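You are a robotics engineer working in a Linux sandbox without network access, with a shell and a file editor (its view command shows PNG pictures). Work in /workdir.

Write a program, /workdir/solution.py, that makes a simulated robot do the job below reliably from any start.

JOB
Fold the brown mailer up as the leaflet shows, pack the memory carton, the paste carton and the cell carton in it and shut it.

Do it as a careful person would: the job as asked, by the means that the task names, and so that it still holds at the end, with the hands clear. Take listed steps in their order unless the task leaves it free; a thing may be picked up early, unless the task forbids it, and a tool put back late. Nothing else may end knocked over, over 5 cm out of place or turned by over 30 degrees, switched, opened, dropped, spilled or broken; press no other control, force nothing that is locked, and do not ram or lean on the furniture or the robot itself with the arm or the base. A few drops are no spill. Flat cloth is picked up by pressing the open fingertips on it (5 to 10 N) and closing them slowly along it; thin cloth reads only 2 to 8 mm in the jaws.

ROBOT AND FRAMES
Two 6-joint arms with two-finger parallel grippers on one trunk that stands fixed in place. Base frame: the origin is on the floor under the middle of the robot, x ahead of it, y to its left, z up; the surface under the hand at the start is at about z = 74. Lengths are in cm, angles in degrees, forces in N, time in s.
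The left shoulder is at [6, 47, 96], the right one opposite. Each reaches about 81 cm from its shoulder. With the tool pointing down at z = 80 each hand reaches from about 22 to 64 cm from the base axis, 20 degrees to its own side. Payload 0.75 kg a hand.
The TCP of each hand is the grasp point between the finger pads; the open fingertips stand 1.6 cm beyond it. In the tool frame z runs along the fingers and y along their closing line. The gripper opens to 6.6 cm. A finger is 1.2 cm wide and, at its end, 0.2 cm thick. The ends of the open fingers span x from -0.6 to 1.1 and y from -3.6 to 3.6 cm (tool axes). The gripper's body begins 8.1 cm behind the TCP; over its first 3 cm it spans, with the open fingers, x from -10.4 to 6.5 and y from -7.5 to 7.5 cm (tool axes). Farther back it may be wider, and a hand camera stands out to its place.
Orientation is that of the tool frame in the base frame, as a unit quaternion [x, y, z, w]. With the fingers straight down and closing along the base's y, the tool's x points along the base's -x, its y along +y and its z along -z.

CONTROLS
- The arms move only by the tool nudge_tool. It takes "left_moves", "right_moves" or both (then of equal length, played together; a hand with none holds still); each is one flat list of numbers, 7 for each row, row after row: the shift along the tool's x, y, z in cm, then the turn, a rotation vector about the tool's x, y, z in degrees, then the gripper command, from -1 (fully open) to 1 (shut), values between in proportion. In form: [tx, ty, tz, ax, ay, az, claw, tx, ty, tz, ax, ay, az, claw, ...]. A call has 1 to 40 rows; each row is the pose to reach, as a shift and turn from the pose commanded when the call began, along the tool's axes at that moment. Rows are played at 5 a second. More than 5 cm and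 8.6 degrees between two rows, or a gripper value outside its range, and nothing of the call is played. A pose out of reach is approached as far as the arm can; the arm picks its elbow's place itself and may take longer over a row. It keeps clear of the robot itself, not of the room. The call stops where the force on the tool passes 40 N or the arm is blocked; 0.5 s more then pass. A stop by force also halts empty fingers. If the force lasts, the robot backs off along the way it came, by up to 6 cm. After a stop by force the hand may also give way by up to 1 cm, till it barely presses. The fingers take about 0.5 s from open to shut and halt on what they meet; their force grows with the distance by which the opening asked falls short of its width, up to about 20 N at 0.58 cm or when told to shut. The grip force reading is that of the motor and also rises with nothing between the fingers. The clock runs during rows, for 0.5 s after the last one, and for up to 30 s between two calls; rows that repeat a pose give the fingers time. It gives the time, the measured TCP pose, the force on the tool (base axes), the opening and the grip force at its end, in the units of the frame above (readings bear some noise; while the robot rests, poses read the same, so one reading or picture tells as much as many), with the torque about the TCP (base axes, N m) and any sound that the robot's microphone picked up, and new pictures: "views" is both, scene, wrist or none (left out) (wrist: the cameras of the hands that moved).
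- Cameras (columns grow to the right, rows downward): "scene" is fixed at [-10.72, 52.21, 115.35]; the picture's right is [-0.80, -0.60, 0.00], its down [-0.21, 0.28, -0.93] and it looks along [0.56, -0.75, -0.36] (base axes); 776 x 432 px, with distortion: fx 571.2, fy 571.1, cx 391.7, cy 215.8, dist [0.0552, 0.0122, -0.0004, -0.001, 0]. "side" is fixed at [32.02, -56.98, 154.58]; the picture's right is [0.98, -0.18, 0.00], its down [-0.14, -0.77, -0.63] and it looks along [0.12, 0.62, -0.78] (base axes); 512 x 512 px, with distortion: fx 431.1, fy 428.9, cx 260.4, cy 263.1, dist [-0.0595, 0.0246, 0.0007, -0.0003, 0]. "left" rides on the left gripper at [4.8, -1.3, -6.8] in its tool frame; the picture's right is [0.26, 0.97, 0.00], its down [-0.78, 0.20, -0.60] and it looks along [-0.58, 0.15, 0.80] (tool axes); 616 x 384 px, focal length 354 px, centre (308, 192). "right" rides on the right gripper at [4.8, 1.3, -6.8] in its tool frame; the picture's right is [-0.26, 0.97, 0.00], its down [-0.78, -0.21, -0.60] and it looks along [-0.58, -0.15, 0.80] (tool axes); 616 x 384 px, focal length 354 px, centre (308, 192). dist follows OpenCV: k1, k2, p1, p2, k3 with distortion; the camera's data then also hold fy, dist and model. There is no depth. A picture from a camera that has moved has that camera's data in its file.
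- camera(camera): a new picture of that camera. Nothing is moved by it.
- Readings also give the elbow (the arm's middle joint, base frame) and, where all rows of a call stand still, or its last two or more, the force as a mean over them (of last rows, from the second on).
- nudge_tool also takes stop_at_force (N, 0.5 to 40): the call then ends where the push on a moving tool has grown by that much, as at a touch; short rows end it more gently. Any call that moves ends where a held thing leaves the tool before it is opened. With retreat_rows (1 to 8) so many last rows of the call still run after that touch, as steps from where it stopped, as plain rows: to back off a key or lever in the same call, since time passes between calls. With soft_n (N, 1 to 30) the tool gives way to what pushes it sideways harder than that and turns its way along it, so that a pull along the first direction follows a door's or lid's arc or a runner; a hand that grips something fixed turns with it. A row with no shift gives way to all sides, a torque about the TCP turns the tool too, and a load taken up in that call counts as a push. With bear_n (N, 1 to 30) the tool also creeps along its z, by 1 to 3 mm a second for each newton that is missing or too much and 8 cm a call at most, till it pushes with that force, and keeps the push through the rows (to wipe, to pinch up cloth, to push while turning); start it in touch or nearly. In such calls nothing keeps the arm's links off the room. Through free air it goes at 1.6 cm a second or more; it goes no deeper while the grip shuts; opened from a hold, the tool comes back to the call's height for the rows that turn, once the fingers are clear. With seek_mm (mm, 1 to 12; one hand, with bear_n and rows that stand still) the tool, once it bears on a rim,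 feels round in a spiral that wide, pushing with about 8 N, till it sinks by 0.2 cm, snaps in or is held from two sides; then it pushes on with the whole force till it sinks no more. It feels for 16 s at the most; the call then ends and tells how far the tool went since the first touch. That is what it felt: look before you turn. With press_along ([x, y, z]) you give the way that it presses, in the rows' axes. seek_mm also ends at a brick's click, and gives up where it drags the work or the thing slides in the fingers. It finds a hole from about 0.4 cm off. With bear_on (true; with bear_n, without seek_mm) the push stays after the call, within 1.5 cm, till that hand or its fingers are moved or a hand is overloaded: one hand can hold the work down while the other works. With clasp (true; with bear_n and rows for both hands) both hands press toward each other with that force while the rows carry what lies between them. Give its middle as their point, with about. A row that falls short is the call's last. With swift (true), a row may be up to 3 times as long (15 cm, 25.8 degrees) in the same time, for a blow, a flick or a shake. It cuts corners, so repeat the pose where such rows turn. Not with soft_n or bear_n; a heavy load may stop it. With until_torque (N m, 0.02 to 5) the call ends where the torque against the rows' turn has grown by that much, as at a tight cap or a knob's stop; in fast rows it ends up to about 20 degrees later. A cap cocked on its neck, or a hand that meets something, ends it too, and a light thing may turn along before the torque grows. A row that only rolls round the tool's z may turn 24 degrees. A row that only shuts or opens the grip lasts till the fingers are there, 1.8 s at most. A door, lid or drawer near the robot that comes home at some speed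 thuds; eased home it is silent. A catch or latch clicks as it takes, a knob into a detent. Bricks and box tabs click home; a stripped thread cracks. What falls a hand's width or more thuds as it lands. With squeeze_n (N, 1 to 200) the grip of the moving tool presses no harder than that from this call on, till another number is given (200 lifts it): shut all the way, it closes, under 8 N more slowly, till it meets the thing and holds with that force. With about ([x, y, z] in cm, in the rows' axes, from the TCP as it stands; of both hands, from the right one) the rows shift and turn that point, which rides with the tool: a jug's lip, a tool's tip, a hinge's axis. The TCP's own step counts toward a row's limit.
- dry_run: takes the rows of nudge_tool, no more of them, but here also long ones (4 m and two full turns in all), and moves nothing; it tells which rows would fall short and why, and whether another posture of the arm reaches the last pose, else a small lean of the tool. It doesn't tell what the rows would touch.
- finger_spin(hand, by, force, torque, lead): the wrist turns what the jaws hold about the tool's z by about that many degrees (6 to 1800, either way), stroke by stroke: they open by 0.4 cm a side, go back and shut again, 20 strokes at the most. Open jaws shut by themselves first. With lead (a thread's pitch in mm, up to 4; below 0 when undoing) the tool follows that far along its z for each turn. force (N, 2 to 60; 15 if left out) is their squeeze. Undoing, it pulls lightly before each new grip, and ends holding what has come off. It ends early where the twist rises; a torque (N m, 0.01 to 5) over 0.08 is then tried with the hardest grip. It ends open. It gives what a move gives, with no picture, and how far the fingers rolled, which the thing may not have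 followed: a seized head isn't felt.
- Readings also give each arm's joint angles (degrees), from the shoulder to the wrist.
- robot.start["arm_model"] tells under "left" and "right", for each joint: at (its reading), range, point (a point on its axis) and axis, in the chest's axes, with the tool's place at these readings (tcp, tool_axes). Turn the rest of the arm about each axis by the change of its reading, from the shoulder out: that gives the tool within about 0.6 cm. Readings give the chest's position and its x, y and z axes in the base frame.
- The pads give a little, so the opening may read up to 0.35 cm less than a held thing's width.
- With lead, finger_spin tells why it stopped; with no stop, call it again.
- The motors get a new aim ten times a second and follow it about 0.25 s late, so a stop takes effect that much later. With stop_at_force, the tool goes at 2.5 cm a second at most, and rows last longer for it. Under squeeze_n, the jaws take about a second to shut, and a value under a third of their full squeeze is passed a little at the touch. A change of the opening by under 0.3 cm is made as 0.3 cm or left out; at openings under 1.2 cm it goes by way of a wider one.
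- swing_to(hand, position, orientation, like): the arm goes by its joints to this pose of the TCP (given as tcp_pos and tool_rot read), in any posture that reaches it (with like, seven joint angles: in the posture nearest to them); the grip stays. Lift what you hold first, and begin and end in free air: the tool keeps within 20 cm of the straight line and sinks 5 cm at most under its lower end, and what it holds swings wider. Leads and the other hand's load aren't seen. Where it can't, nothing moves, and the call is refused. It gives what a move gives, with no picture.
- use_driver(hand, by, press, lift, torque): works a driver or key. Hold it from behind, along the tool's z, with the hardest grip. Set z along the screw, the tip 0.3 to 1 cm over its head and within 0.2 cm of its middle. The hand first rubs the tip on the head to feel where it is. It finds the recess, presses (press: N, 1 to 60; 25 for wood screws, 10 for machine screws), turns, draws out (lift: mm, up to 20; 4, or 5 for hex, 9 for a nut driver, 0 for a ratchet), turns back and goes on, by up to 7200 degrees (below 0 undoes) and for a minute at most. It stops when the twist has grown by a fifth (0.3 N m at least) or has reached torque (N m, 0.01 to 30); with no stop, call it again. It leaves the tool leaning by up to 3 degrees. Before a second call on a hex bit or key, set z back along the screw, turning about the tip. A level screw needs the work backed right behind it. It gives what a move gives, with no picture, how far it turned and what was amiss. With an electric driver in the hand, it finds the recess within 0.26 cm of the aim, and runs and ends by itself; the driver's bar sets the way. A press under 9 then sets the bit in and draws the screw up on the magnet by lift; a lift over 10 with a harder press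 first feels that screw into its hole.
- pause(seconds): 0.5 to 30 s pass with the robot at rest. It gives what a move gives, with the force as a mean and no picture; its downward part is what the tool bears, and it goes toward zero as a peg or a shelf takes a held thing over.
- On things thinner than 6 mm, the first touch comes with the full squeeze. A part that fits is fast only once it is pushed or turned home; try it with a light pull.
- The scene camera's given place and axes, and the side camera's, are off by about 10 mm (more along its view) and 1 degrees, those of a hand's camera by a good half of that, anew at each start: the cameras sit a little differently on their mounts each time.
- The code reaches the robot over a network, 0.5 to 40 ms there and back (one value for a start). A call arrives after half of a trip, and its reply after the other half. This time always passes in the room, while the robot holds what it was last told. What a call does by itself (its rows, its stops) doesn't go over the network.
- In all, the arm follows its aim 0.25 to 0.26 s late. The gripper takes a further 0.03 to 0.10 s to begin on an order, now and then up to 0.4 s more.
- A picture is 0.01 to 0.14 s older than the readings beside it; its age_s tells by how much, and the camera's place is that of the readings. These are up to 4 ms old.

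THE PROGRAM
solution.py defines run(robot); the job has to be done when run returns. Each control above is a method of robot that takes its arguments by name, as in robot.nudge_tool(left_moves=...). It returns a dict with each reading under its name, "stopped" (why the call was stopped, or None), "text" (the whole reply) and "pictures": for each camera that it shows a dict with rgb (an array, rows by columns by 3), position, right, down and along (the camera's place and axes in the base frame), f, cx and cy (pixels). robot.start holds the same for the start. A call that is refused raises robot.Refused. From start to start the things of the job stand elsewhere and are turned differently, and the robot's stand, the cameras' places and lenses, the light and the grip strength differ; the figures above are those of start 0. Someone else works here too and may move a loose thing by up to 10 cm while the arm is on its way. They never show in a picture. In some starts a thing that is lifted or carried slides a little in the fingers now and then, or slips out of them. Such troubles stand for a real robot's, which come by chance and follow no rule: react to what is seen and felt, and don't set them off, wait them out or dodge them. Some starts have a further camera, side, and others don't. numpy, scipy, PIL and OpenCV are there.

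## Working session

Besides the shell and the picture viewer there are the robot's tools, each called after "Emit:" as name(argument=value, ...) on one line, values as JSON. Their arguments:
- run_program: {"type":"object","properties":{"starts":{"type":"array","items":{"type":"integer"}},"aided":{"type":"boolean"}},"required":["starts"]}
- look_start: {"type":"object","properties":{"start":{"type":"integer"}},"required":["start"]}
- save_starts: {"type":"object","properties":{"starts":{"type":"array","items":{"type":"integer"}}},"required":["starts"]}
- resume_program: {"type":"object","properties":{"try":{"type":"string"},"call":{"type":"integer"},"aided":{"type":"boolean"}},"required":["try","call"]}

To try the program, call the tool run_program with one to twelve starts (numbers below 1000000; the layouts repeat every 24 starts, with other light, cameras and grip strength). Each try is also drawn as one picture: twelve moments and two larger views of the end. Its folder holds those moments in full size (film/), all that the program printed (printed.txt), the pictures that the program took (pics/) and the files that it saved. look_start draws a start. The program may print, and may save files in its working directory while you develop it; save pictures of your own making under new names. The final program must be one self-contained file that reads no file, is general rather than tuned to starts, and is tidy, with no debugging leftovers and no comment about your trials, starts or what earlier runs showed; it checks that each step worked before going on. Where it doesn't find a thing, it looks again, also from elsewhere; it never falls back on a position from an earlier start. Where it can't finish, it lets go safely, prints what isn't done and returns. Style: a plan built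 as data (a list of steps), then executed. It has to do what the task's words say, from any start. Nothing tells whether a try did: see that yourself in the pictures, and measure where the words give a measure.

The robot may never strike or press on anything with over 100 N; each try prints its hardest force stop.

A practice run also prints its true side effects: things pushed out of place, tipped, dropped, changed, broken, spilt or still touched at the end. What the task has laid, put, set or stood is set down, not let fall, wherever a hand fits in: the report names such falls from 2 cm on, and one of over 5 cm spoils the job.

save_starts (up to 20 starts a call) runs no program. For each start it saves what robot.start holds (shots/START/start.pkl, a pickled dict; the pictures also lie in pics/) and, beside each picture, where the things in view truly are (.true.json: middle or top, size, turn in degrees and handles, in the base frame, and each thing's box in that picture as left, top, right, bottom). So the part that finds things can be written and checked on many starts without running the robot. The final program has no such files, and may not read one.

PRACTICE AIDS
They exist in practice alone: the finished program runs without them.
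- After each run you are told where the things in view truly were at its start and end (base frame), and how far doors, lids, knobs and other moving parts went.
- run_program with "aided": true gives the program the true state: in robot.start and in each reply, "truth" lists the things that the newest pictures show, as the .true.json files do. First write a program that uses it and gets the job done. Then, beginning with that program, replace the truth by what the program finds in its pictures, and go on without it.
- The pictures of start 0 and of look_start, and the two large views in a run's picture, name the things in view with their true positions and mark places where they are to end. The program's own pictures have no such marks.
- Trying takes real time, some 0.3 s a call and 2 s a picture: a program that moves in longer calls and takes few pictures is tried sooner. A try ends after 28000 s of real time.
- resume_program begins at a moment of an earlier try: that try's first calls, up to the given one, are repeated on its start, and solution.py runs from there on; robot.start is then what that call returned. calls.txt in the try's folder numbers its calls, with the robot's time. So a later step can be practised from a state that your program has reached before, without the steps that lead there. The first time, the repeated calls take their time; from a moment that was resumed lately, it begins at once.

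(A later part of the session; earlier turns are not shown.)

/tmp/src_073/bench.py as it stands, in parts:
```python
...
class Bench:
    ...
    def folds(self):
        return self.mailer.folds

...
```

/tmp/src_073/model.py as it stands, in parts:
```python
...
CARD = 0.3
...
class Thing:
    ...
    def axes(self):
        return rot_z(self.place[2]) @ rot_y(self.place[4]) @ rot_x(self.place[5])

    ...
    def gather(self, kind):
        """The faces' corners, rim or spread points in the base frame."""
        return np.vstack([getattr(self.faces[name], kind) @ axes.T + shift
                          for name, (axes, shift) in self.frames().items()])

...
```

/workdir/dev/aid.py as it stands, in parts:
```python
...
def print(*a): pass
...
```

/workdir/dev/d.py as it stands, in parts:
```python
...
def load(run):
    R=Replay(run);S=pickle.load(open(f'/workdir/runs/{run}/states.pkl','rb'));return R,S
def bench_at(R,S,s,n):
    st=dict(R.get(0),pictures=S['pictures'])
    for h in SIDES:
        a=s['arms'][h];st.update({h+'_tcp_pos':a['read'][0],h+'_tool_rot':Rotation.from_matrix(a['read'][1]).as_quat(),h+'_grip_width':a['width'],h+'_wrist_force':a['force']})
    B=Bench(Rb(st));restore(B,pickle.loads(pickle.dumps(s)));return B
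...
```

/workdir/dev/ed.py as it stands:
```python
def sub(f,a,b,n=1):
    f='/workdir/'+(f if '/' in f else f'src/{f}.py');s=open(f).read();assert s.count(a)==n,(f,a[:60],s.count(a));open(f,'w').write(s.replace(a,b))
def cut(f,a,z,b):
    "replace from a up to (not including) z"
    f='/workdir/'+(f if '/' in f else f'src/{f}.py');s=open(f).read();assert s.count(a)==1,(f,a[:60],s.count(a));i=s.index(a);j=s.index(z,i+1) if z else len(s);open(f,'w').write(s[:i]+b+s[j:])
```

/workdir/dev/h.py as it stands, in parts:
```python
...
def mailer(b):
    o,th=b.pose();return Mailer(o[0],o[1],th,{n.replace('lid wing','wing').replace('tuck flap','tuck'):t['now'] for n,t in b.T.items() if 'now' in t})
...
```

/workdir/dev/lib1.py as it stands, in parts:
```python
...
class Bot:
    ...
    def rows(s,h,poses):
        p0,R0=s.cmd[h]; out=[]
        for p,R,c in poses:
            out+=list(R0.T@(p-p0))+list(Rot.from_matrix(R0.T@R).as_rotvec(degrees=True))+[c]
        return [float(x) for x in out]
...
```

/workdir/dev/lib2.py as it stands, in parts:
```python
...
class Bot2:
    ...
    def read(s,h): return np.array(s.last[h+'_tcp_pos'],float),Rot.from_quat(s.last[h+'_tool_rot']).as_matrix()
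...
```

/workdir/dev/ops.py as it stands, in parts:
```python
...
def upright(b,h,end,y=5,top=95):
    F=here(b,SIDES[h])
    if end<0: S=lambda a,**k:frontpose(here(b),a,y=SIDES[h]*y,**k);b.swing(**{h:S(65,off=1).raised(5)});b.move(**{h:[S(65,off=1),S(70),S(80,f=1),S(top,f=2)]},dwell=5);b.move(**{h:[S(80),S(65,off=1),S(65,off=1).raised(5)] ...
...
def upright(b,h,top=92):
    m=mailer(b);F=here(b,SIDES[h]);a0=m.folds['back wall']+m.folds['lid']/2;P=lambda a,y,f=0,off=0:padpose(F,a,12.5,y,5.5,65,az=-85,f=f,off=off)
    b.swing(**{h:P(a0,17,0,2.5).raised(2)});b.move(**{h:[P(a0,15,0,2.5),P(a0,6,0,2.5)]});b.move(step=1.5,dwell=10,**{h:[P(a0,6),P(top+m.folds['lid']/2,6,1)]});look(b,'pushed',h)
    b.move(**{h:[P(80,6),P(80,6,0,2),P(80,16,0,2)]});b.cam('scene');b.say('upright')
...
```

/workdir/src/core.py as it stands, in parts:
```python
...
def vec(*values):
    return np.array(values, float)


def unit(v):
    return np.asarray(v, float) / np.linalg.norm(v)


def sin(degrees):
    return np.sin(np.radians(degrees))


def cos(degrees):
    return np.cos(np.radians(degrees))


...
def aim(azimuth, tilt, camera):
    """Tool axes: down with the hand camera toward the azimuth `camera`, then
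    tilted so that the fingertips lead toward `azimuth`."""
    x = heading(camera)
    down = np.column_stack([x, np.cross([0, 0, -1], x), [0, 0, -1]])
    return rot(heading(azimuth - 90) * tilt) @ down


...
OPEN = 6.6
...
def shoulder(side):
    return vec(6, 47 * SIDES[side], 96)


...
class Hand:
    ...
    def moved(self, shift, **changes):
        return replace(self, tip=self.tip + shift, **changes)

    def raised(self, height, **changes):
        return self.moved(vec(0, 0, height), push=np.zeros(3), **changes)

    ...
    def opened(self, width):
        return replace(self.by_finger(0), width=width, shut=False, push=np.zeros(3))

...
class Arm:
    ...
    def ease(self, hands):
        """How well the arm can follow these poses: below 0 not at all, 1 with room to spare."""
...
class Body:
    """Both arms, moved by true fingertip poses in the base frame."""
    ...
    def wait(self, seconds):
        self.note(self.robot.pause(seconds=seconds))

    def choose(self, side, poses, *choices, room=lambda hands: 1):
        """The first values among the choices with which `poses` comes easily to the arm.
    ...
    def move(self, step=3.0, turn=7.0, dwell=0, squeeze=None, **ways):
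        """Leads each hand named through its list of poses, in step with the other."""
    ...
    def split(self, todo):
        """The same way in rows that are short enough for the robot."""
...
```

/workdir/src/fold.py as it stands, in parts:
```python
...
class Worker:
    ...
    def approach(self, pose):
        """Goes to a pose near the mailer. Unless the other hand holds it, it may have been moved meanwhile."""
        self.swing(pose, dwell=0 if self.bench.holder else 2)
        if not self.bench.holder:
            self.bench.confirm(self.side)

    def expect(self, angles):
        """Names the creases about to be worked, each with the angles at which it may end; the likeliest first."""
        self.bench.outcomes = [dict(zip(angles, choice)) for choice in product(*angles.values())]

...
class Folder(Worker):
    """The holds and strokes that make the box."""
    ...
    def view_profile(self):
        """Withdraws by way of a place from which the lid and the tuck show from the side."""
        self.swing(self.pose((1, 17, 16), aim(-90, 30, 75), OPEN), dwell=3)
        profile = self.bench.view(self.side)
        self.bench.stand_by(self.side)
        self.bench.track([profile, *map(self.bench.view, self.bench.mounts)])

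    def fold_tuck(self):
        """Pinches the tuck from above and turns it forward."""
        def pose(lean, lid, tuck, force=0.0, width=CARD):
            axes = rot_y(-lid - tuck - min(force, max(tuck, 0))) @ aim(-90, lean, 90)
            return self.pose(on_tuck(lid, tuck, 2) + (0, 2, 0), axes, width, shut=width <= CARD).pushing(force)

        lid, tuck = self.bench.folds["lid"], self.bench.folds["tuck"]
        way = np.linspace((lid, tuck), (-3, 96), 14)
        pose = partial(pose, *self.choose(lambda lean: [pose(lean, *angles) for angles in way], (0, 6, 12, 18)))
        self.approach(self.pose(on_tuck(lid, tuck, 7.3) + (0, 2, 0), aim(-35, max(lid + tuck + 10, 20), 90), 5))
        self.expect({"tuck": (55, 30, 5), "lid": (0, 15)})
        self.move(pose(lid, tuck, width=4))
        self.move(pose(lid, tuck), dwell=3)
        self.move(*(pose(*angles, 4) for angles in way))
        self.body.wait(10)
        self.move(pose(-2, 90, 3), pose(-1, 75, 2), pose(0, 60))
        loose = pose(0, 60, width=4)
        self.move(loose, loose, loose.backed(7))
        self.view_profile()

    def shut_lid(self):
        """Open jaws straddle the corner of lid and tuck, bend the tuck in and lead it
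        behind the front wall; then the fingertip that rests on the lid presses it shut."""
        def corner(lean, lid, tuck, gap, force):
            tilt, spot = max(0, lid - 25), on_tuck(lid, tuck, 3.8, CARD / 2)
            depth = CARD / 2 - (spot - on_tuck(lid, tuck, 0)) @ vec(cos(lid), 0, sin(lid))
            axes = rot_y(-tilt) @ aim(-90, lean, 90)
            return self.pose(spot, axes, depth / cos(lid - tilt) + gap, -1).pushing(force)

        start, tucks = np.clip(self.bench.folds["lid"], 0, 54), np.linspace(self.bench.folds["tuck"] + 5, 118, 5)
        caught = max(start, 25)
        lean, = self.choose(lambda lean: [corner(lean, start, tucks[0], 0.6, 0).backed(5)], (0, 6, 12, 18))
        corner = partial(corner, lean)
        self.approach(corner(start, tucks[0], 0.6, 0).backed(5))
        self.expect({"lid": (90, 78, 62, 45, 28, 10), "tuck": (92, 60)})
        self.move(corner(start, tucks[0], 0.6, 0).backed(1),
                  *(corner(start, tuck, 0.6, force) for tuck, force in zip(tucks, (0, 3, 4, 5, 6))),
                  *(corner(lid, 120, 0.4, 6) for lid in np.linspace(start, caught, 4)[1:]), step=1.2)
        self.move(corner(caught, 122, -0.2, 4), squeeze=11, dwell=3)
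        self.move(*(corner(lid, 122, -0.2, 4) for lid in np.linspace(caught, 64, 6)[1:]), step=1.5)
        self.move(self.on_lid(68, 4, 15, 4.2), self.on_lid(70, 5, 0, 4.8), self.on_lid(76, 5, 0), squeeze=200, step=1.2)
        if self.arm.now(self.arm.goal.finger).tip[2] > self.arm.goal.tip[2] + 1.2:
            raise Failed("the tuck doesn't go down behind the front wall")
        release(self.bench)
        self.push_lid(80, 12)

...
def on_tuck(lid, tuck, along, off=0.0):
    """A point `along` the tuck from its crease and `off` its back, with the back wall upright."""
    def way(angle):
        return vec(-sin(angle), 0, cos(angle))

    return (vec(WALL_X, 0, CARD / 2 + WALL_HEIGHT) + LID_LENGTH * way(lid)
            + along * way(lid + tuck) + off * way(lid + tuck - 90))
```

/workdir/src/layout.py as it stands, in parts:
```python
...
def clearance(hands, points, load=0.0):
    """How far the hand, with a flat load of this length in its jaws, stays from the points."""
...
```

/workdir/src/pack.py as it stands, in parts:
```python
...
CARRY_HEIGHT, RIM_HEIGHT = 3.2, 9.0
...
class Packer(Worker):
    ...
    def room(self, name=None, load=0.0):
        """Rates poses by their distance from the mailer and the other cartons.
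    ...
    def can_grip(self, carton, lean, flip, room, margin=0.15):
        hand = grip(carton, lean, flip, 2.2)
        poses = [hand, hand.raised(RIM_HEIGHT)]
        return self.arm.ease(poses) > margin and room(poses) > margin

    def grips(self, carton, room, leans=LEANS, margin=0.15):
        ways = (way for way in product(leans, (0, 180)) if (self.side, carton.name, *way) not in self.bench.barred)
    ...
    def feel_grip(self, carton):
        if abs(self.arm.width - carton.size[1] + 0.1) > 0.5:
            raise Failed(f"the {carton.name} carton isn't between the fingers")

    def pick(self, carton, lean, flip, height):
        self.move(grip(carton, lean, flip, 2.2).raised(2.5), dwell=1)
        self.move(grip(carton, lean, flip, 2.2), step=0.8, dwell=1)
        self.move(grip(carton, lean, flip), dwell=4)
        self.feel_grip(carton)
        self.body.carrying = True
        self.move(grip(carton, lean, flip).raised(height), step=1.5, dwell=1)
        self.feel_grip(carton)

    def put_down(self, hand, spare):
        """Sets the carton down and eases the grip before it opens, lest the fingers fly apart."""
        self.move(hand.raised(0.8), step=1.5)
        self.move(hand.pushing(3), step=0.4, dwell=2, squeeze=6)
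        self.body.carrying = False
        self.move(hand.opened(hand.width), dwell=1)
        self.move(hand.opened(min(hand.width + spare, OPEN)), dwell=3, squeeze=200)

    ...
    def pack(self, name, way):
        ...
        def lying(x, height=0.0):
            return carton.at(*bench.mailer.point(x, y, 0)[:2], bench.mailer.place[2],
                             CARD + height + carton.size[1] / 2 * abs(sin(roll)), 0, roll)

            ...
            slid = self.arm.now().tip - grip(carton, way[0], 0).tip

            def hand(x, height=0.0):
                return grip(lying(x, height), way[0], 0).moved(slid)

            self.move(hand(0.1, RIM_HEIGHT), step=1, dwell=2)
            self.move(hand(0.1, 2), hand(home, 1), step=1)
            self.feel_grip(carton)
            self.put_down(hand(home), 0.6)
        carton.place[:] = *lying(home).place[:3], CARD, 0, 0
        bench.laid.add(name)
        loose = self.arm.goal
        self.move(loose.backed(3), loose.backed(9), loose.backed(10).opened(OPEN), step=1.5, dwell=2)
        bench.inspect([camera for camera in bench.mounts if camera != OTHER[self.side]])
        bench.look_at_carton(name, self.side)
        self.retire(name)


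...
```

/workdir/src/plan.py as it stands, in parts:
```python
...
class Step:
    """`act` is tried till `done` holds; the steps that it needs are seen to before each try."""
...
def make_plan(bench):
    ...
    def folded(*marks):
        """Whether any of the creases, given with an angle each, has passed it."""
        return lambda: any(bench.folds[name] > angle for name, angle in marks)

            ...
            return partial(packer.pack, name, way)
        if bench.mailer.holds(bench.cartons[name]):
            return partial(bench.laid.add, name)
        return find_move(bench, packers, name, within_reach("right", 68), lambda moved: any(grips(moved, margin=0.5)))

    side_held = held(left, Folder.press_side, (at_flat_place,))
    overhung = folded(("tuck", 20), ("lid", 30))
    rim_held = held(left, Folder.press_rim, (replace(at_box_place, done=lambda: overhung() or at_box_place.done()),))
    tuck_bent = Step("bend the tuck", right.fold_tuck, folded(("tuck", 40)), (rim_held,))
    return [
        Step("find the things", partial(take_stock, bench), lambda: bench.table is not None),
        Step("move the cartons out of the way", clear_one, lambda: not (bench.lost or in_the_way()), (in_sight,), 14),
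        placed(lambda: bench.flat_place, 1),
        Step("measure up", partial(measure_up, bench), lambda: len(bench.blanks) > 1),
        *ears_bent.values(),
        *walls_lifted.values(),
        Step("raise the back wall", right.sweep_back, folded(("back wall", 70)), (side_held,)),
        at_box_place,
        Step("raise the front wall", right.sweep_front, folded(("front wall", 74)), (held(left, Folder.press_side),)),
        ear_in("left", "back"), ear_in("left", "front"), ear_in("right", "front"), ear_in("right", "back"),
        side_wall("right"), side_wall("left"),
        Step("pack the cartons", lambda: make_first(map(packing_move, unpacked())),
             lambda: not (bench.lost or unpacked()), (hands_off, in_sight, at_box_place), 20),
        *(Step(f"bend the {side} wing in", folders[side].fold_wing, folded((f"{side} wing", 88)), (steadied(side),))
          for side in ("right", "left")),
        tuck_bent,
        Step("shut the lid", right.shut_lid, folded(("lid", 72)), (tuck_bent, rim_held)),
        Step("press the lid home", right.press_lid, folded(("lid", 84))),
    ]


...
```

```bash
cd /workdir; export OMP_NUM_THREADS=1; python3 dev/d.py 075_start200 678 779 | grep '|r' | cut -c1-200; echo; python3 dev/d.py 075_start206 707 790 | grep '|r' | cut -c1-200; echo; python3 dev/d.py 075_start193 641 738 | grep '|r' | cut -c1-200;  for s in 197 198 202 209; do echo == $s; a=$(grep 'shut the lid' runs/075_start$s/log.txt | head -1 | sed 's/#\([0-9]*\).*/\1/'); python3 dev/d.py 075_start$s $((a+9)) $((a+38)) | grep '|r' | cut -c1-200; done
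```

```text
#679 M43.7,-10.2,5 LIW=98 LWT=81 LOW=90 LFE=90 FW=91 LBE=90 RFE=90 Lw=95 ROW=90 BW=91 RWT=81 RIW=98 RBE=89 Rw=93 L=55 T=32 |r40 w5.0 [-4.4,-8.2,12.2] [-4.8,-10.2,16.8] F[4,3,4] 
#680 M43.7,-10.2,5 |r5 w5.0 [-4.8,-7.6,12.1] [-5.1,-9.7,16.6] F[2,3,3] 
#681 M43.7,-10.2,5 |r6 w3.9 [0.1,-10.7,13.2] [-0.1,-9.9,17.0] F[-1,-2,-5] 
#685 M43.7,-10.2,5 |r4 w0.0 [0.1,-10.4,15.2] F[-2,-3,-2] 
#689 M43.7,-10.2,5 BW=89 L=30 |r14 w0.0 [7.6,-13.5,19.1] F[-6,-4,3] 
#694 M43.8,-10.2,5 L=43 T=29 |r7 w0.0 [7.5,-12.4,21.4] F[0,1,-6] 
#698 M43.8,-10.2,5 |r5 w4.0 [0.5,-11.4,22.4] [2.0,-11.4,26.1] F[8,7,-3] 
#703 M43.8,-10.2,5 |r27 w6.6 [-2.4,-17.7,15.6] [4.0,-16.3,16.4] F[-9,-1,0] 
#705 M43.7,-10.2,5 |r13 w6.6 [-10.5,-17.5,19.3] [-6.7,-22.3,16.9] F[10,1,-1] 
#710 M43.7,-10.2,5 L=48 T=35 |r28 w5.0 [-9.7,-0.8,13.9] [-7.6,-2.8,18.0] F[1,3,4] 
#711 M43.7,-10.2,5 |r7 w4.0 [-4.1,-2.0,12.5] [-2.8,-2.1,16.3] F[-3,-8,4] 
#715 M43.7,-10.2,5 L=43 T=30 |r4 w0.2 [-3.4,-2.0,14.4] F[-3,-8,4] 
#719 M43.8,-10.3,6 BW=86 L=6 T=96 |r14 w0.2 [3.4,-2.0,16.0] F[-7,-5,12] 
#724 M43.9,-10.3,6 BW=88 T=58 |r7 w0.2 [3.2,-2.0,17.4] F[0,0,-6] 
#728 M43.8,-10.3,6 BW=90 L=20 T=45 |r5 w4.0 [-3.7,-1.7,19.2] [-1.7,-1.7,22.7] F[6,7,-4] 
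#732 M43.8,-10.3,6 |r23 w6.6 [-2.4,-17.6,15.7] [4.0,-16.2,16.6] F[2,1,4] 
#734 M43.8,-10.3,6 |r13 w6.6 [-10.8,-17.1,19.3] [-7.2,-22.0,16.8] F[10,0,0] 
#739 M43.8,-10.4,6 |r10 w3.7 [-2.0,0.3,22.3] [1.7,0.3,22.3] F[-15,-11,-4] 
#740 M43.8,-10.4,6 BW=88 L=36 T=114 |r12 w4.4 [-1.7,0.1,12.1] [2.7,0.1,12.0] F[12,10,2] 
#744 M43.8,-10.4,6 T=117 |r4 w3.6 [-1.4,0.2,12.1] [2.2,0.2,12.1] F[8,6,0] 
#748 M43.9,-10.4,6 BW=90 L=71 T=109 |r10 w3.7 [-4.4,0.3,6.5] [-1.5,0.2,8.7] F[-1,2,4] 
#752 M43.9,-10.4,6 L=80 T=99 |r8 w6.6 [-8.3,0.1,7.8] [-1.7,0.1,7.7] F[12,8,-1] 
#764 M43.8,-10.4,6 L=92 T=88 |r9 w6.5 [-8.7,-0.0,5.5] [-2.2,-0.1,6.2] F[-2,-1,21] 
#769 M43.9,-10.4,6 |r7 w6.6 [-7.9,0.2,14.6] [-1.4,0.2,15.6] F[0,1,-7] 
#773 M43.9,-10.4,6 |r13 w6.6 [-2.3,-17.6,15.7] [4.1,-16.2,16.6] F[10,1,-3] 
#775 M43.9,-10.4,6 |r13 w6.6 [-10.9,-17.0,19.4] [-7.1,-21.9,16.9] F[9,2,-2] 

#708 M43.8,-10.8,9 RBE=90 BW=90 Rw=93 ROW=90 L=55 RWT=80 RIW=99 RFE=90 LBE=90 FW=91 T=32 LIW=98 LWT=81 Lw=95 LFE=90 LOW=90 |r40 w5.0 [-3.2,-11.5,13.1] [-4.0,-13.0,17.8] F[2,2,3] 
#709 M43.8,-10.8,8,t1 L=58 |r7 w5.0 [-5.0,-7.5,11.9] [-5.3,-9.5,16.4] F[2,0,3] 
#711 M43.8,-10.8,8 L=55 |r7 w5.0 [-5.5,-7.6,11.6] [-5.8,-9.6,16.2] F[3,2,-7] 
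#713 M43.8,-10.8,8 |r13 w6.6 [-5.1,2.2,16.4] [-1.2,-2.3,19.4] F[-5,-5,2] 
#714 M43.8,-10.8,8 |r17 w6.6 [-11.4,-16.7,19.2] [-7.8,-21.7,16.8] F[-1,0,2] 
#730 M43.8,-10.9,8 |r40 w5.0 [-3.0,-11.5,13.0] [-3.8,-13.0,17.7] F[2,2,1] 
#731 M43.8,-10.9,8 |r7 w5.0 [-5.0,-7.6,11.9] [-5.4,-9.7,16.4] F[2,0,4] 
#732 M43.8,-10.9,8 T=34 |r6 w3.9 [-0.3,-9.8,13.1] [-0.6,-9.0,16.9] F[-3,-2,-4] 
#736 M43.8,-10.9,8 L=47 |r4 w0.0 [-0.4,-9.5,15.1] F[-1,-2,-3] 
#740 M43.8,-10.9,8 BW=89 L=31 T=31 |r14 w0.0 [7.1,-12.1,19.2] F[-8,-4,3] 
#745 M43.8,-10.9,8 L=44 T=28 |r7 w0.0 [6.9,-11.1,21.5] F[1,1,-7] 
#749 M43.8,-10.9,8 |r5 w4.0 [-0.3,-10.7,22.3] [1.2,-10.6,26.0] F[7,5,-4] 
#754 M43.8,-10.9,8 |r28 w6.6 [-1.9,-17.8,15.6] [4.4,-16.3,16.4] F[-9,-1,0] 
#756 M43.8,-10.9,8 |r14 w6.6 [-11.4,-16.7,19.3] [-7.9,-21.7,16.8] F[10,0,-2] 
#761 M43.7,-11.0,8 L=46 |r29 w5.0 [-9.4,-1.1,15.0] [-6.9,-2.9,18.9] F[1,0,3] 
#762 M43.7,-11.0,8 |r6 w3.9 [-4.1,-2.0,12.8] [-2.5,-1.9,16.3] F[-3,-5,2] 
#766 M43.7,-11.0,8 L=43 T=24 |r4 w0.2 [-3.3,-2.0,14.6] F[-4,-5,5] 
#770 M43.8,-11.0,9 BW=86 L=5 T=96 |r14 w0.2 [3.4,-2.0,16.0] F[-5,-5,11] 
#775 M43.9,-11.0,9 BW=88 T=60 |r7 w0.2 [3.3,-2.0,17.4] F[1,0,-6] 
#779 M43.8,-11.0,9 BW=90 L=18 T=45 |r5 w4.0 [-3.6,-1.7,19.2] [-1.6,-1.7,22.7] F[7,7,-4] 
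#783 M43.8,-11.0,9 |r24 w6.6 [-2.4,-17.6,15.5] [4.0,-16.2,16.4] F[-8,-1,2] 
#785 M43.8,-11.1,9 |r14 w6.6 [-11.7,-16.2,19.3] [-8.2,-21.3,16.9] F[10,0,-1] 
#790 M43.8,-11.1,9 |r10 w3.8 [-1.7,0.1,22.3] [2.1,0.1,22.3] F[-14,-10,-4] 

#642 M41.1,-10.3,1 RFE=90 ROW=90 FW=90 RWT=80 RIW=99 RBE=90 BW=90 LFE=90 LOW=90 Rw=94 LBE=90 LWT=82 LIW=97 Lw=95 T=56 |r11 w4.0 [1.4,-0.0,23.2] [5.4,0.0,23.2] F[-14,-13,-6] 
#643 M41.1,-10.3,1 L=19 T=119 |r15 w4.3 [-1.1,-0.1,12.6] [3.2,-0.1,12.6] F[12,11,4] 
#647 M41.1,-10.4,1 L=22 T=123 |r4 w3.7 [-1.0,-0.1,12.4] [2.7,-0.0,12.5] F[14,12,2] 
#651 M40.8,-10.5,-1 L=55 |r10 w3.6 [-3.4,0.1,8.2] [-0.4,0.1,10.4] F[0,1,6] 
#655 M40.7,-10.6,-2 L=63 T=70 |r8 w6.6 [-7.2,-0.2,9.6] [-0.6,0.1,9.4] F[11,11,-1] 
#667 M40.2,-10.6,-3 FW=91 L=87 T=37 |r9 w6.5 [-7.7,-0.1,6.1] [-1.3,0.2,6.8] F[-3,-2,27] 
#672 M40.4,-10.5,-2 L=53 T=56 |r7 w6.6 [-7.3,-0.2,14.5] [-0.8,0.1,15.5] F[-1,0,-6] 
#676 M40.4,-10.5,-2 |r14 w6.6 [-0.5,-17.6,15.6] [5.7,-15.8,16.5] F[12,3,-1] 
#678 M40.4,-10.5,-2 |r13 w6.6 [-5.1,-18.3,19.3] [-0.8,-22.6,16.8] F[8,3,-3] 
#692 M40.4,-10.6,-2 |r9 w4.4 [-8.8,0.2,15.4] [-4.9,0.3,17.4] F[-3,-6,0] 
#693 M40.5,-10.6,-2 L=64 T=96 |r12 w4.3 [-4.8,0.0,7.8] [-1.0,0.0,9.6] F[-7,-7,4] 
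#697 M40.5,-10.6,-2 |r4 w3.9 [-4.7,0.2,8.0] [-1.2,0.2,9.7] F[-4,0,2] 
#701 M40.8,-10.6,0 L=73 T=88 |r5 w3.6 [-5.2,0.6,6.8] [-2.2,0.5,8.9] F[-1,-2,0] stopped in row 4 (right hand): the held thing left the tool;
#705 M40.9,-10.6,0 |l2 w5.8 [-3.9,9.0,6.2] [1.9,8.4,6.6] F[2,0,16] |r2 w3.7 [-5.3,0.7,6.6] [-2.3,0.6,8.8] F[-4,0,9] 
#709 M40.9,-10.6,0 L=80 T=68 |r8 w6.6 [-8.6,0.4,8.0] [-2.1,0.2,7.8] F[9,8,-1] 
#722 M40.8,-10.7,0 L=87 T=32 |r9 w6.6 [-8.8,0.7,6.1] [-2.3,0.2,6.8] F[-2,-1,24] 
#727 M41.1,-10.6,-1 L=54 T=49 |r7 w6.6 [-8.5,0.2,14.6] [-1.9,0.1,15.5] F[0,0,-6] 
#732 M41.1,-10.6,-1 |r14 w6.6 [-3.1,-17.6,15.6] [3.3,-16.3,16.5] F[10,3,-1] 
#734 M41.1,-10.6,-1 |r13 w6.6 [-6.1,-18.1,19.3] [-1.8,-22.5,16.8] F[9,3,-2] 
== 197
#612 M41.8,-10.6,0 RBE=89 ROW=90 RWT=83 BW=91 FW=90 RIW=96 RFE=89 Rw=93 L=68 LFE=90 LBE=90 T=120 Lw=95 LOW=90 LWT=81 LIW=98 |r10 w3.6 [-3.9,0.0,6.5] [-1.0,-0.0,8.7] F[0,1,6] 
#616 M41.7,-10.6,0 L=77 T=100 |r8 w6.6 [-7.8,-0.0,8.0] [-1.2,0.1,7.9] F[10,10,-1] 
#628 M41.3,-10.8,-1 L=92 T=88 |r9 w6.5 [-8.1,-0.0,5.5] [-1.6,-0.0,6.2] F[-2,-2,23] 
#633 M41.5,-10.7,-1 |r7 w6.6 [-7.2,0.1,14.6] [-0.7,0.3,15.5] F[1,1,-6] 
#637 M41.5,-10.7,-1 |r14 w6.6 [-1.2,-17.5,15.7] [5.1,-15.8,16.6] F[10,3,-2] 
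#639 M41.5,-10.7,-1 |r13 w6.6 [-5.5,-18.2,19.3] [-1.2,-22.6,16.8] F[9,3,-2] 
== 198
#668 M41.7,-10.5,1 RFE=90 FW=90 ROW=90 RWT=82 LFE=90 LIW=98 LWT=81 RIW=97 RBE=89 BW=91 LOW=90 Rw=93 L=67 LBE=90 Lw=95 T=116 |r10 w3.8 [-4.0,0.0,6.5] [-1.1,-0.0,8.8] F[1,3,4] 
#672 M41.7,-10.5,1 L=76 T=101 |r8 w6.6 [-8.1,0.1,8.0] [-1.5,0.1,7.9] F[11,8,-1] 
#684 M41.3,-10.6,1 L=92 T=88 |r9 w6.5 [-8.3,0.1,5.4] [-1.8,-0.0,6.1] F[-1,1,19] 
#689 M41.4,-10.6,1 |r7 w6.6 [-7.6,0.3,14.8] [-1.0,0.3,15.7] F[1,1,-6] 
#693 M41.4,-10.6,1 |r14 w6.6 [-1.9,-17.4,15.6] [4.4,-15.9,16.5] F[10,3,-1] 
#695 M41.4,-10.6,1 |r13 w6.6 [-6.8,-17.8,19.2] [-2.7,-22.4,16.8] F[10,2,-2] 
== 202
#642 M41.6,-9.6,-2 RFE=89 ROW=90 RWT=84 FW=90 RIW=95 RBE=89 BW=91 LFE=90 LOW=90 Rw=95 L=68 LBE=90 T=118 Lw=94 LIW=96 LWT=83 |r10 w3.7 [-4.1,0.2,6.5] [-1.1,0.1,8.7] F[-1,1,7] 
#646 M41.6,-9.6,-2 L=77 T=100 |r8 w6.6 [-8.0,0.2,8.0] [-1.5,0.2,7.9] F[10,9,-1] 
#658 M41.2,-9.7,-2 L=92 T=88 |r9 w6.5 [-8.3,0.3,5.5] [-1.8,0.2,6.2] F[-2,2,20] 
#663 M41.3,-9.6,-2 |r7 w6.6 [-7.5,0.1,14.7] [-1.0,0.2,15.6] F[1,2,-6] 
#667 M41.3,-9.6,-2 |r14 w6.6 [-1.8,-17.5,15.7] [4.5,-16.0,16.5] F[10,3,-3] 
#669 M41.3,-9.6,-2 |r13 w6.6 [-6.1,-19.4,19.3] [-1.8,-23.7,16.9] F[4,1,-3] 
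== 209
#619 M41.2,-9.9,0 FW=90 LFE=90 LOW=90 LIW=98 RFE=90 BW=91 LWT=82 ROW=90 LBE=90 RWT=83 RBE=89 RIW=96 Rw=94 L=69 Lw=96 T=117 |r10 w3.7 [-4.0,0.0,6.5] [-1.1,-0.0,8.8] F[0,0,6] 
#623 M41.0,-10.0,-1 L=79 T=99 |r8 w6.6 [-8.0,-0.1,7.8] [-1.4,0.1,7.7] F[10,9,-2] 
#635 M40.8,-10.1,-1 L=92 T=88 |r9 w6.5 [-8.4,-0.1,5.6] [-2.0,-0.1,6.2] F[-2,0,22] 
#640 M40.9,-10.1,-1 |r7 w6.6 [-7.4,0.0,14.8] [-0.9,0.2,15.7] F[1,1,-6] 
#644 M40.9,-10.1,-1 |r14 w6.6 [-1.3,-17.4,15.6] [5.0,-15.7,16.4] F[11,2,-1] 
#646 M40.9,-10.1,-1 |r13 w6.6 [-5.8,-18.6,19.3] [-1.5,-22.9,16.8] F[8,3,-2] 
```

```bash
cd /workdir; for s in 192 193 195 196 200 206 197 198 202 209; do echo == $s; sed '/bend the tuck/,$d' runs/075_start$s/log.txt | awk '/^#/{what=$0; n[substr($0,index($0," "))]++} /FAILED|stopped/{if($0!~/FAILED stopped/)print what " :: " substr($0,1,110)} END{for(k in n) if(n[k]>1 && k!~/hold the|let go/) printf "%s x%d;",k,n[k]; print ""}'; done
```

```text
== 192
 pack the cartons x5; bring the mailer to its place x4; move the cartons out of the way x5; bend up the back ear x2;
== 193
#68 move the cartons out of the way ::   #72 FAILED the right arm can't reach [35.  10.  74.4]
#203 bend up the front ear ::   #211 stopped in row 1 (right hand): the force on the tool passed its limit at 40 N (the readings are from af
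 pack the cartons x4; bring the mailer to its place x3; move the cartons out of the way x7; bend up the back ear x2;
== 195
#158 bring the mailer to its place ::   #165 stopped in row 4 (right hand): the force on the tool passed its limit at 40 N (the readings are from af
#593 pack the cartons ::   #598 FAILED the right arm can't reach [38.3  9.5 74.4]
 pack the cartons x7; bring the mailer to its place x6; move the cartons out of the way x7;
== 196
#25 move the cartons out of the way ::   #38 FAILED the cell carton isn't in sight
 pack the cartons x5; bring the mailer to its place x2; move the cartons out of the way x4;
== 200
 pack the cartons x6; bring the mailer to its place x2; move the cartons out of the way x2;
== 206
 pack the cartons x5; bring the mailer to its place x3; move the cartons out of the way x4;
== 197
 pack the cartons x4; bring the mailer to its place x4; move the cartons out of the way x5;
== 198
#459 pack the cartons ::   #466 FAILED the paste carton isn't between the fingers
#474 pack the cartons ::   #481 FAILED the paste carton has been moved
#535 pack the cartons ::   #540 FAILED the right arm can't reach [41.7  7.8 75. ]
 pack the cartons x10; bring the mailer to its place x3; move the cartons out of the way x2; bend up the front ear x2;
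== 202
#510 pack the cartons ::   #515 FAILED the right arm can't reach [38.3  9.2 74.4]
 pack the cartons x7; bring the mailer to its place x3; move the cartons out of the way x5;
== 209
#365 pack the cartons ::   #377 stopped in row 2 (left hand): the force on the tool passed its limit at 40 N (the readings are from aft
#386 pack the cartons ::   #392 FAILED the memory carton isn't in sight
#430 pack the cartons ::   #435 FAILED the right arm can't reach [39.9  6.8 75. ]
 pack the cartons x6; bring the mailer to its place x2; move the cartons out of the way x3;
```

```bash
cd /workdir; export OMP_NUM_THREADS=1; lg(){ awk -v a=$2 -v b=$3 '{n=$1; sub(/#/,"",n); if(n+0>=a && n+0<=b) print}' runs/075_start$1/log.txt | sed -E 's/ t[0-9]+ cpu[0-9.]+//; s/ [LR](WT|IW|OW)=[0-9]+(\([+-][0-9]+\))?//g' | cut -c1-130; }; echo 209; lg 209 365 445 | uniq | awk '!/side|0\.[0-5][0-9] \[/ || /FAILED/'; python3 dev/d.py 075_start209 366 380 | cut -c1-200 | sed -E 's/ [A-Za-z]+=[0-9-]+//g'; echo 198; lg 198 459 500| awk '!/side|0\.[0-5][0-9] \[/ || /FAILED/'; echo 196; lg 196 25 60 | awk '/cell|FAIL|^#/'; echo 193; python3 dev/d.py 075_start193 204 213 | cut -c1-200; lg 193 170 240
```

```text
209
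#365 pack the cartons
  #368 memory 0.97 [58.9,16.3,186.1,0.0,0.0,0.0] e[-0.1,-0.3,0.0,0.1] tilt0
  #377 stopped in row 2 (left hand): the force on the tool passed its limit at 40 N (the readings are from after the 
  #377 FAILED stopped in row 2 (left hand): the force on the tool passed its limit at 40 N (the readings are from after the stop);
  #386 M[41.1,-9.7,1.0] e[-0.0,-0.1,-0.5] 
#386 pack the cartons
  #392 FAILED the memory carton isn't in sight
  #399 M[41.1,-9.7,1.0] e[-0.0,-0.1,-0.5] 
#399 look for a carton
  #430 memory 0.95 [39.5,6.3,6.3,0.0,0.0,0.0] e[0.0,-0.3,0.0,-0.7] tilt0
#430 pack the cartons
  #434 memory 0.96 [39.8,6.8,6.5,0.0,0.0,0.0] e[0.3,0.2,0.0,-0.5] tilt0
  #435 FAILED the right arm can't reach [39.9  6.8 75. ]
  #443 M[41.1,-9.7,1.0] e[-0.0,-0.2,-0.5] 
#443 pack the cartons
#366 M41.1,-9.7,1 |r3 w6.6 [-7.4,-27.4,24.7] [-3.3,-32.4,23.4] F[1,1,-6] 
#367 M41.1,-9.7,1 |l21 w6.6 [20.3,22.8,7.2] [19.7,29.3,7.2] F[-16,10,0] 
#369 M41.1,-9.7,1 |l3 w6.6 [18.4,22.5,2.4] [17.8,29.1,2.4] F[5,-3,1] 
#370 M41.1,-9.7,1 |l5 w6.6 [18.4,22.5,0.2] [17.9,29.1,0.2] F[-14,8,6] 
#371 M41.1,-9.7,1 |l5 w4.0 [18.4,23.8,0.2] [18.1,27.8,0.2] F[-9,5,5] 
#372 M41.1,-9.7,1 |l4 w4.0 [18.5,23.7,3.6] [18.1,27.7,3.6] F[2,-1,-7] 
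#373 M41.1,-9.7,1 |l6 w4.0 [4.9,23.0,3.6] [4.5,26.9,3.6] F[9,-9,-6] 
#374 M41.1,-9.7,1 |l3 w4.0 [-1.1,14.0,3.3] [-1.4,18.0,3.3] F[-6,8,2] 
#375 M41.1,-9.7,1 |l2 w4.0 [-1.3,14.1,0.8] [-1.6,18.1,0.9] F[-5,6,4] 
#376 M41.1,-9.7,1 |l4 w4.1 [-1.3,14.0,0.2] [-1.7,18.1,0.2] F[-3,5,10] 
#377 M41.1,-9.7,1 |l2 w5.0 [-1.2,13.7,0.2] [-1.7,18.7,0.2] F[0,-1,3] stopped in row 2 (left hand): the force on the tool passed i
#378 M41.1,-9.7,1 |l8 w5.0 [-3.0,13.5,11.9] [-3.4,18.5,12.0] F[0,-1,-5] 
#379 M41.1,-9.7,1 
#380 M41.1,-9.7,1 |l28 w6.6 [-1.5,23.0,16.9] [-5.8,18.6,19.3] F[10,-8,-1] 
198
#459 pack the cartons
  #463 paste 0.96 [39.9,6.1,20.3,0.0,0.0,0.0] e[0.3,-0.0,0.0,-0.7] tilt0
  #466 FAILED the paste carton isn't between the fingers
  #474 M[41.5,-10.2,0.0] e[-0.1,-0.1,-0.1] 
#474 pack the cartons
  #481 paste 0.87 [32.1,5.8,19.0,0.0,0.0,0.0] e[0.0,-0.1,0.0,-1.0] tilt0
  #481 FAILED the paste carton has been moved
  #489 M[41.5,-10.2,0.0] e[-0.1,-0.1,-0.2] 
#489 pack the cartons
  #493 paste 0.96 [32.3,5.9,20.1,0.0,0.0,0.0] e[0.2,0.0,0.0,0.1] tilt0
  #499 paste 0.90 [39.3,-15.5,359.8,9.3,0.1,-12.0] e[-0.2,0.1,-0.3,-0.2] tilt12
196
  #25 cell 0.97 [57.2,3.2,67.2,0.0,0.0,0.0] e[-0.2,-0.2,0.0,-0.8] tilt0
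  #25 cell/side 0.54 [56.3,3.6,67.3,0.0,0.0,0.0] e[-1.1,0.2,1.0,-0.7] tilt0
#25 move the cartons out of the way
  #28 cell 0.94 [57.1,3.1,66.2,0.0,0.0,0.0] e[-0.3,-0.3,0.0,-1.8] tilt0
  #35 cell 0.33 [53.0,-4.5,67.2,0.0,0.0,0.0] e[-0.3,-0.1,0.0,-0.8] tilt0
  #38 cell 0.33 [53.0,-4.5,67.5,0.0,0.0,0.0] e[-0.3,-0.1,0.0,-0.5] tilt0
  #38 cell/side 0.09 [53.0,-4.5,67.5,0.0,0.0,0.0] e[-0.3,-0.1,1.0,-0.5] tilt0
  #38 FAILED the cell carton isn't in sight
#45 look for a carton
193
#204 M41.1,-8.8,1 RBE=15 |r15 w6.6 [-8.1,-7.2,6.2] [-8.1,-13.8,5.9] F[-6,-6,2] 
#207 M41.1,-8.8,1 |r2 w6.6 [-8.1,-7.2,2.0] [-8.1,-13.8,1.7] F[1,1,3] 
#208 M41.1,-8.8,1 |r7 w6.6 [-8.3,-7.5,0.3] [-8.2,-14.1,0.1] F[-3,-2,16] 
#209 M41.1,-8.8,1 |r7 w5.5 [-8.3,-7.5,0.3] [-8.2,-13.1,0.1] F[-8,-7,17] 
#210 M41.2,-8.8,0 RFE=42 |r8 w4.7 [-8.0,-8.1,0.4] [-7.9,-11.8,3.3] F[-6,-15,23] 
#211 M41.2,-8.6,0 RFE=16 |r5 w5.7 [-7.9,-8.2,0.5] [-7.8,-12.7,4.0] F[1,3,-2] stopped in row 1 (right hand): the force on the tool passed 
#212 M41.3,-8.6,0 |r8 w5.7 [-7.9,-3.9,10.7] [-7.9,-8.4,14.2] F[0,0,-6] 
#213 M41.3,-8.6,0 
#177 bend up the back ear
  #180 M[40.9,-10.1,1.0] e[0.3,-0.1,0.3] 
  #190 M[40.9,-9.2,1.0] e[0.3,-0.2,-0.3] RBE=1 
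#190 bend up the back ear
  #193 M[40.9,-9.2,1.0] e[0.3,-0.2,-0.1] 
  #203 M[41.1,-8.8,1.0] e[0.2,-0.1,-0.1] RBE=15 
#203 bend up the front ear
  #206 M[41.1,-8.8,1.0] e[0.2,-0.1,0.0] 
  #211 stopped in row 1 (right hand): the force on the tool passed its limit at 40 N (the readings are from after the
  #211 FAILED stopped in row 1 (right hand): the force on the tool passed its limit at 40 N (the readings are from after the stop)
  #220 M[41.3,-8.6,0.0] e[0.2,-0.1,0.1] RFE=16 
#220 hold the mailer
  #223 M[41.3,-8.6,0.0] e[0.2,-0.2,0.1] 
  #229 M[41.3,-8.6,0.0] e[0.2,-0.1,0.1] 
#229 lift the back wall
```

```bash
cd /workdir; python3 - <<'E'
exec(open('/workdir/dev/ed.py').read())
sub('fold','''    def fold_tuck(self):''','''    def lift_lid(self):
        """The shut fingers come in under the tuck from the side and lead a lid that hangs open back past upright."""
        def pose(tilt, lid, force=0.0, y=5):
            return self.pose(on_tuck(lid, tuck, 2.6, -0.7) + (0, y, 0), aim(-90, tilt, 180),
                             push=force * vec(cos(lid), 0, sin(lid)))

        lid, tuck = self.bench.folds["lid"], self.bench.folds["tuck"]
        way = np.linspace(lid, -15, 9)
        pose = partial(pose, *self.choose(
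            lambda tilt: [pose(tilt, lid, y=12).raised(-2), *(pose(tilt, angle) for angle in way)], (70, 62, 54)))
        self.approach(pose(lid, y=15).raised(2))
        self.expect({"lid": (5, 25, lid), "tuck": (tuck,)})
        self.move(pose(lid, y=12).raised(-2), pose(lid).raised(-2), step=1.5)
        self.move(*(pose(angle, 2) for angle in way), step=1.5)
        self.body.wait(6)
        self.move(pose(0), pose(15), pose(25), pose(25, y=14), step=1.5)
        self.view_profile()

    def fold_tuck(self):''')
sub('fold','''        start, tucks = np.clip(self.bench.folds["lid"], 0, 54), np.linspace(self.bench.folds["tuck"] + 5, 118, 5)''','''        start, tucks = max(self.bench.folds["lid"], 0), np.linspace(self.bench.folds["tuck"] + 5, 118, 5)''')
sub('plan','''    tuck_bent = Step("bend the tuck", right.fold_tuck, folded(("tuck", 40)), (rim_held,))
''','''    lid_up = Step("lift the lid back", right.lift_lid, lambda: bench.folds["lid"] < 30, (rim_held,))
    tuck_bent = Step("bend the tuck", right.fold_tuck, folded(("tuck", 40)), (lid_up, rim_held))

    def tuck_in():
        return bench.folds["lid"] > (58 if bench.folds["tuck"] > 85 else 72)

''')
sub('plan','''folded(("lid", 72)), (tuck_bent, rim_held)),''','''tuck_in, (lid_up, tuck_bent, rim_held)),''')
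sub('pack','''        poses = [hand, hand.raised(RIM_HEIGHT)]
        return self.arm.ease(poses) > margin and room(poses) > margin
''','''        poses = [hand, hand.raised(RIM_HEIGHT)]
        farther = hand.moved(2.5 * margin * unit(hand.tip - shoulder(self.side)))
        return self.arm.ease(poses) > margin and self.arm.ease([farther]) > 0 and room(poses) > margin
''')
sub('pack','''        self.move(hand.opened(min(hand.width + spare, OPEN)), dwell=3, squeeze=200)''','''        self.move(hand.opened(min(hand.width + spare, OPEN)).raised(0.3), dwell=3, squeeze=200)''')
sub('pack','''            self.feel_grip(carton)
            self.put_down(hand, 2.2)
        carton.place[:] = *place, 0, 0, 0
''','''            self.feel_grip(carton)
            carton.place[:] = *place, 0, 0, 0
            self.put_down(hand, 2.2)
''')
sub('pack','''            self.put_down(hand(home), 0.6)
        carton.place[:] = *lying(home).place[:3], CARD, 0, 0
''','''            carton.place[:] = *lying(home).place[:3], CARD, 0, 0
            self.put_down(hand(home), 0.6)
''')
E
cat dev/sim.py; nproc
```

```text
# kinematic dry run of the whole plan: python3 dev/sim.py [-v] starts...
exec(open('/workdir/dev/v.py').read())
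_c=open('/workdir/dev/clear.py').read();exec(_c[:_c.index('def pdist')])
from scipy.spatial import cKDTree
import inspect as _i,io,contextlib
D=pickle.load(open('/tmp/D.pkl','rb'));VERB='-v' in sys.argv;D.update({f'r{k}':(*v,0) for k,v in pickle.load(open('/tmp/SV.pkl','rb')).items()})
def where(): return '/'.join(f.function for f in _i.stack(0)[::-1] if f.filename in('fold','pack','plan') and f.function not in('achieve','move','<lambda>','act','hold','swing','press'))
def one(s):
    B,V,T=D[s];B.lost=set();B.viewpoints=list(VIEWPOINTS);Body.anchor=lambda b,h:0
    for a in B.body.arms.values(): a.anchored=True
    for v in V:
        if not hasattr(v,'cover'): v.cover=np.where(v.masked,0,np.inf)
    B.holder=None;B.body.carrying=False;B.locked=set();B.barred=set();B.laid=set();B.outcomes=[{}];B.table,B.tables=bare_tables(V,B.mailer,B.cartons.values());B.flat_place=flat_place(B)
    B.blanks=B.blanks[:1] or [B.mailer.at(*B.mailer.place[:3])];B.clutter=hindrance(B)>0;out=[];st=dict(rows=0,calls=0,looks=0);seen=set()
    def warn(*a):
        k=(where(),a[0],a[1] if isinstance(a[1],str) else 0)
        if k not in seen: seen.add(k);out.append(f'[{k[0]} '+' '.join(map(str,a))+']')
    def send(b,plan,opt):
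        st['rows']+=len(plan)+2.5;st['calls']+=1;free=any(f.function=='swing' for f in _i.stack(0))
        pts=np.vstack([B.mailer.gather('rim'),B.mailer.gather('spread')]);pts=pts[pts[:,2]>74.6]
        names=np.array([n for n in B.mailer.frames()])
        for row in plan[::-2]:
            H={h:row[h][2] if h in row else b[h].goal for h in SIDES}
            if VERB:
                G={h:gparts(h,H[h]) for h in H};d=cKDTree(np.vstack(list(G['left'].values()))).query(np.vstack(list(G['right'].values())),distance_upper_bound=4)[0].min()
                if d<2.3: warn('ARMS',round(d,1))
            for h in row:
                e=b[h].ease([H[h]])
                if e<0: warn('ease',h,round(e,2))
                if VERB and free and len(pts):
                    d=cKDTree(pts).query(np.vstack(list(G[h].values())))[0].min()
                    if d<.8: warn('near',h,round(d,1))
                if 'Packer' not in where() and not any(k in where() for k in('pack','carry','slide')):
                    c=clearance([H[h]],np.vstack([c.gather('rim') for n,c in B.cartons.items() if not B.mailer.holds(c)]+[np.zeros((1,3))]))
                    if c<.7: warn('carton',h,round(c,1))
        for h,(t,a,g) in plan[-1].items(): b[h].command=b[h].read=(t,a);b[h].goal=g;b[h].width=g.width
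        if 'roll_side' in where(): b.clicks+=1
    Body.send=send;Body.wait=lambda b,t:st.update(rows=st['rows']+5*t)
    Bench.view=lambda b,n:st.update(looks=st['looks']+1);Bench.track=lambda b,v:(b.folds.update(b.outcomes[0]),b.__dict__.update(outcomes=[{}]));Bench.look_at_carton=Bench.look_at_load=lambda b,n,h:b.view(h)
    Bench.calibrate=lambda b,*a:b.blanks.append(0) or True
    def logged(name):
        f=ORIG[name]
        def g(w,n,*a):
            if not VERB or 1: out.append(f"{w.side[0]}{name}:{n[0]}{a[0]}"+(f'>{a[1].round().astype(int).tolist()}' if len(a)>1 else ''))
            return f(w,n,*a)
        setattr(Packer,name,g)
    for n in ORIG: logged(n)
    t0=time.time();B.stand_by(*SIDES);o=io.StringIO()
    with contextlib.redirect_stdout(o):
        for step in make_plan(B):
            if not achieve(B,step): out.append('FAILED '+step.what);break
    out=list(dict.fromkeys(out))
    return f"{s} {B.flat_place[:2]} {st['rows']/5:.0f}s {st['calls']}c {st['looks']}p cpu{time.time()-t0:.0f} "+' '.join(out).replace(', ',',')+' '+' | '.join(dict.fromkeys(o.getvalue().splitlines()))
ORIG={n:getattr(Packer,n) for n in('carry','slide','pack')}
from multiprocessing import Pool
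S=[a if a[0]=='r' else int(a) for a in sys.argv[1:] if a!='-v'] or [k for k in D if isinstance(k,str)]+[s for s in range(24) if s not in(0,3,7,9,20,22,1,5,10,11,13,15,21)]
with Pool(min(len(S),os.cpu_count())) as P:
    for r in P.imap(one,S): print(r,flush=True)
2
```

```bash
cd /workdir; export OMP_NUM_THREADS=1; cat > /tmp/t5.py <<'E'
exec(open('/workdir/dev/d.py').read().split("if __name__")[0])
R,S=load('075_start193');s=S['states'][691]
for place in [(41,-10,0),(44,-11,9),(38.5,-10,-8),(40,-14,25),(40,-6,-25),(35,-10,0),(50,-10,0)]:
  for lid,tuck in((54,56),(55,32),(35,50),(32,0)):
    B=bench_at(R,S,s,691);B.mailer.place[:3]=place;B.folds.update(lid=lid,tuck=tuck);rows=[]
    def send(b,plan,opt):
        for row in plan: rows.append(row['right'][2])
        for h,(t,a,g) in plan[-1].items(): b[h].command=b[h].read=(t,a);b[h].goal=g
    Body.send=send;Body.wait=lambda *a:0;Body.anchor=lambda *a:0;Folder.view_profile=lambda f:0
    try:
        Folder(B,'right').lift_lid();h=rows[-1]
        pts=np.vstack([B.mailer.gather('rim'),B.mailer.gather('spread')])
        k=next(i for i,r in enumerate(rows) if abs(((r.tip-B.mailer.origin)@B.mailer.axes)[1]+5)<.01)
        print(place,lid,tuck,'tilt',round(np.degrees(np.arccos(-h.axes[2,2]))),'ease',round(B.body['right'].ease(rows),2),'clear',round(clearance(rows[:k+1],pts),2),len(rows))
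    except Failed as e: print(place,lid,tuck,e)
E
python3 /tmp/t5.py; (timeout 1500 python3 dev/sim.py > /tmp/sim_new.txt 2>&1 &)
```

```text
(41, -10, 0) 54 56 tilt 70 ease 1.0 clear 0.0 47
(41, -10, 0) 55 32 tilt 70 ease 1.0 clear 0.0 49
(41, -10, 0) 35 50 tilt 70 ease 1.0 clear 0.0 39
(41, -10, 0) 32 0 tilt 70 ease 1.0 clear 0.0 41
(44, -11, 9) 54 56 tilt 70 ease 1.0 clear 0.0 51
(44, -11, 9) 55 32 tilt 70 ease 1.0 clear 0.0 53
(44, -11, 9) 35 50 tilt 70 ease 1.0 clear 0.0 43
(44, -11, 9) 32 0 tilt 70 ease 1.0 clear 0.0 45
(38.5, -10, -8) 54 56 tilt 70 ease 1.0 clear 0.0 49
(38.5, -10, -8) 55 32 tilt 70 ease 1.0 clear 0.0 51
(38.5, -10, -8) 35 50 tilt 70 ease 1.0 clear 0.0 40
(38.5, -10, -8) 32 0 tilt 70 ease 1.0 clear 0.0 42
(40, -14, 25) 54 56 tilt 70 ease 1.0 clear 0.0 46
(40, -14, 25) 55 32 tilt 70 ease 1.0 clear 0.0 48
(40, -14, 25) 35 50 tilt 70 ease 1.0 clear 0.0 38
(40, -14, 25) 32 0 tilt 70 ease 1.0 clear 0.0 40
(40, -6, -25) 54 56 tilt 54 ease 0.4 clear 0.0 55
(40, -6, -25) 55 32 tilt 54 ease 0.39 clear 0.0 57
(40, -6, -25) 35 50 tilt 54 ease 0.68 clear 0.0 44
(40, -6, -25) 32 0 tilt 54 ease 0.86 clear 0.0 43
(35, -10, 0) 54 56 tilt 70 ease 1.0 clear 0.0 48
(35, -10, 0) 55 32 tilt 70 ease 1.0 clear 0.0 50
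(35, -10, 0) 35 50 tilt 70 ease 1.0 clear 0.0 39
(35, -10, 0) 32 0 tilt 70 ease 1.0 clear 0.0 41
(50, -10, 0) 54 56 tilt 70 ease 1.0 clear 0.0 47
(50, -10, 0) 55 32 tilt 70 ease 1.0 clear 0.0 49
(50, -10, 0) 35 50 tilt 70 ease 1.0 clear 0.0 39
(50, -10, 0) 32 0 tilt 70 ease 1.0 clear 0.0 41
```

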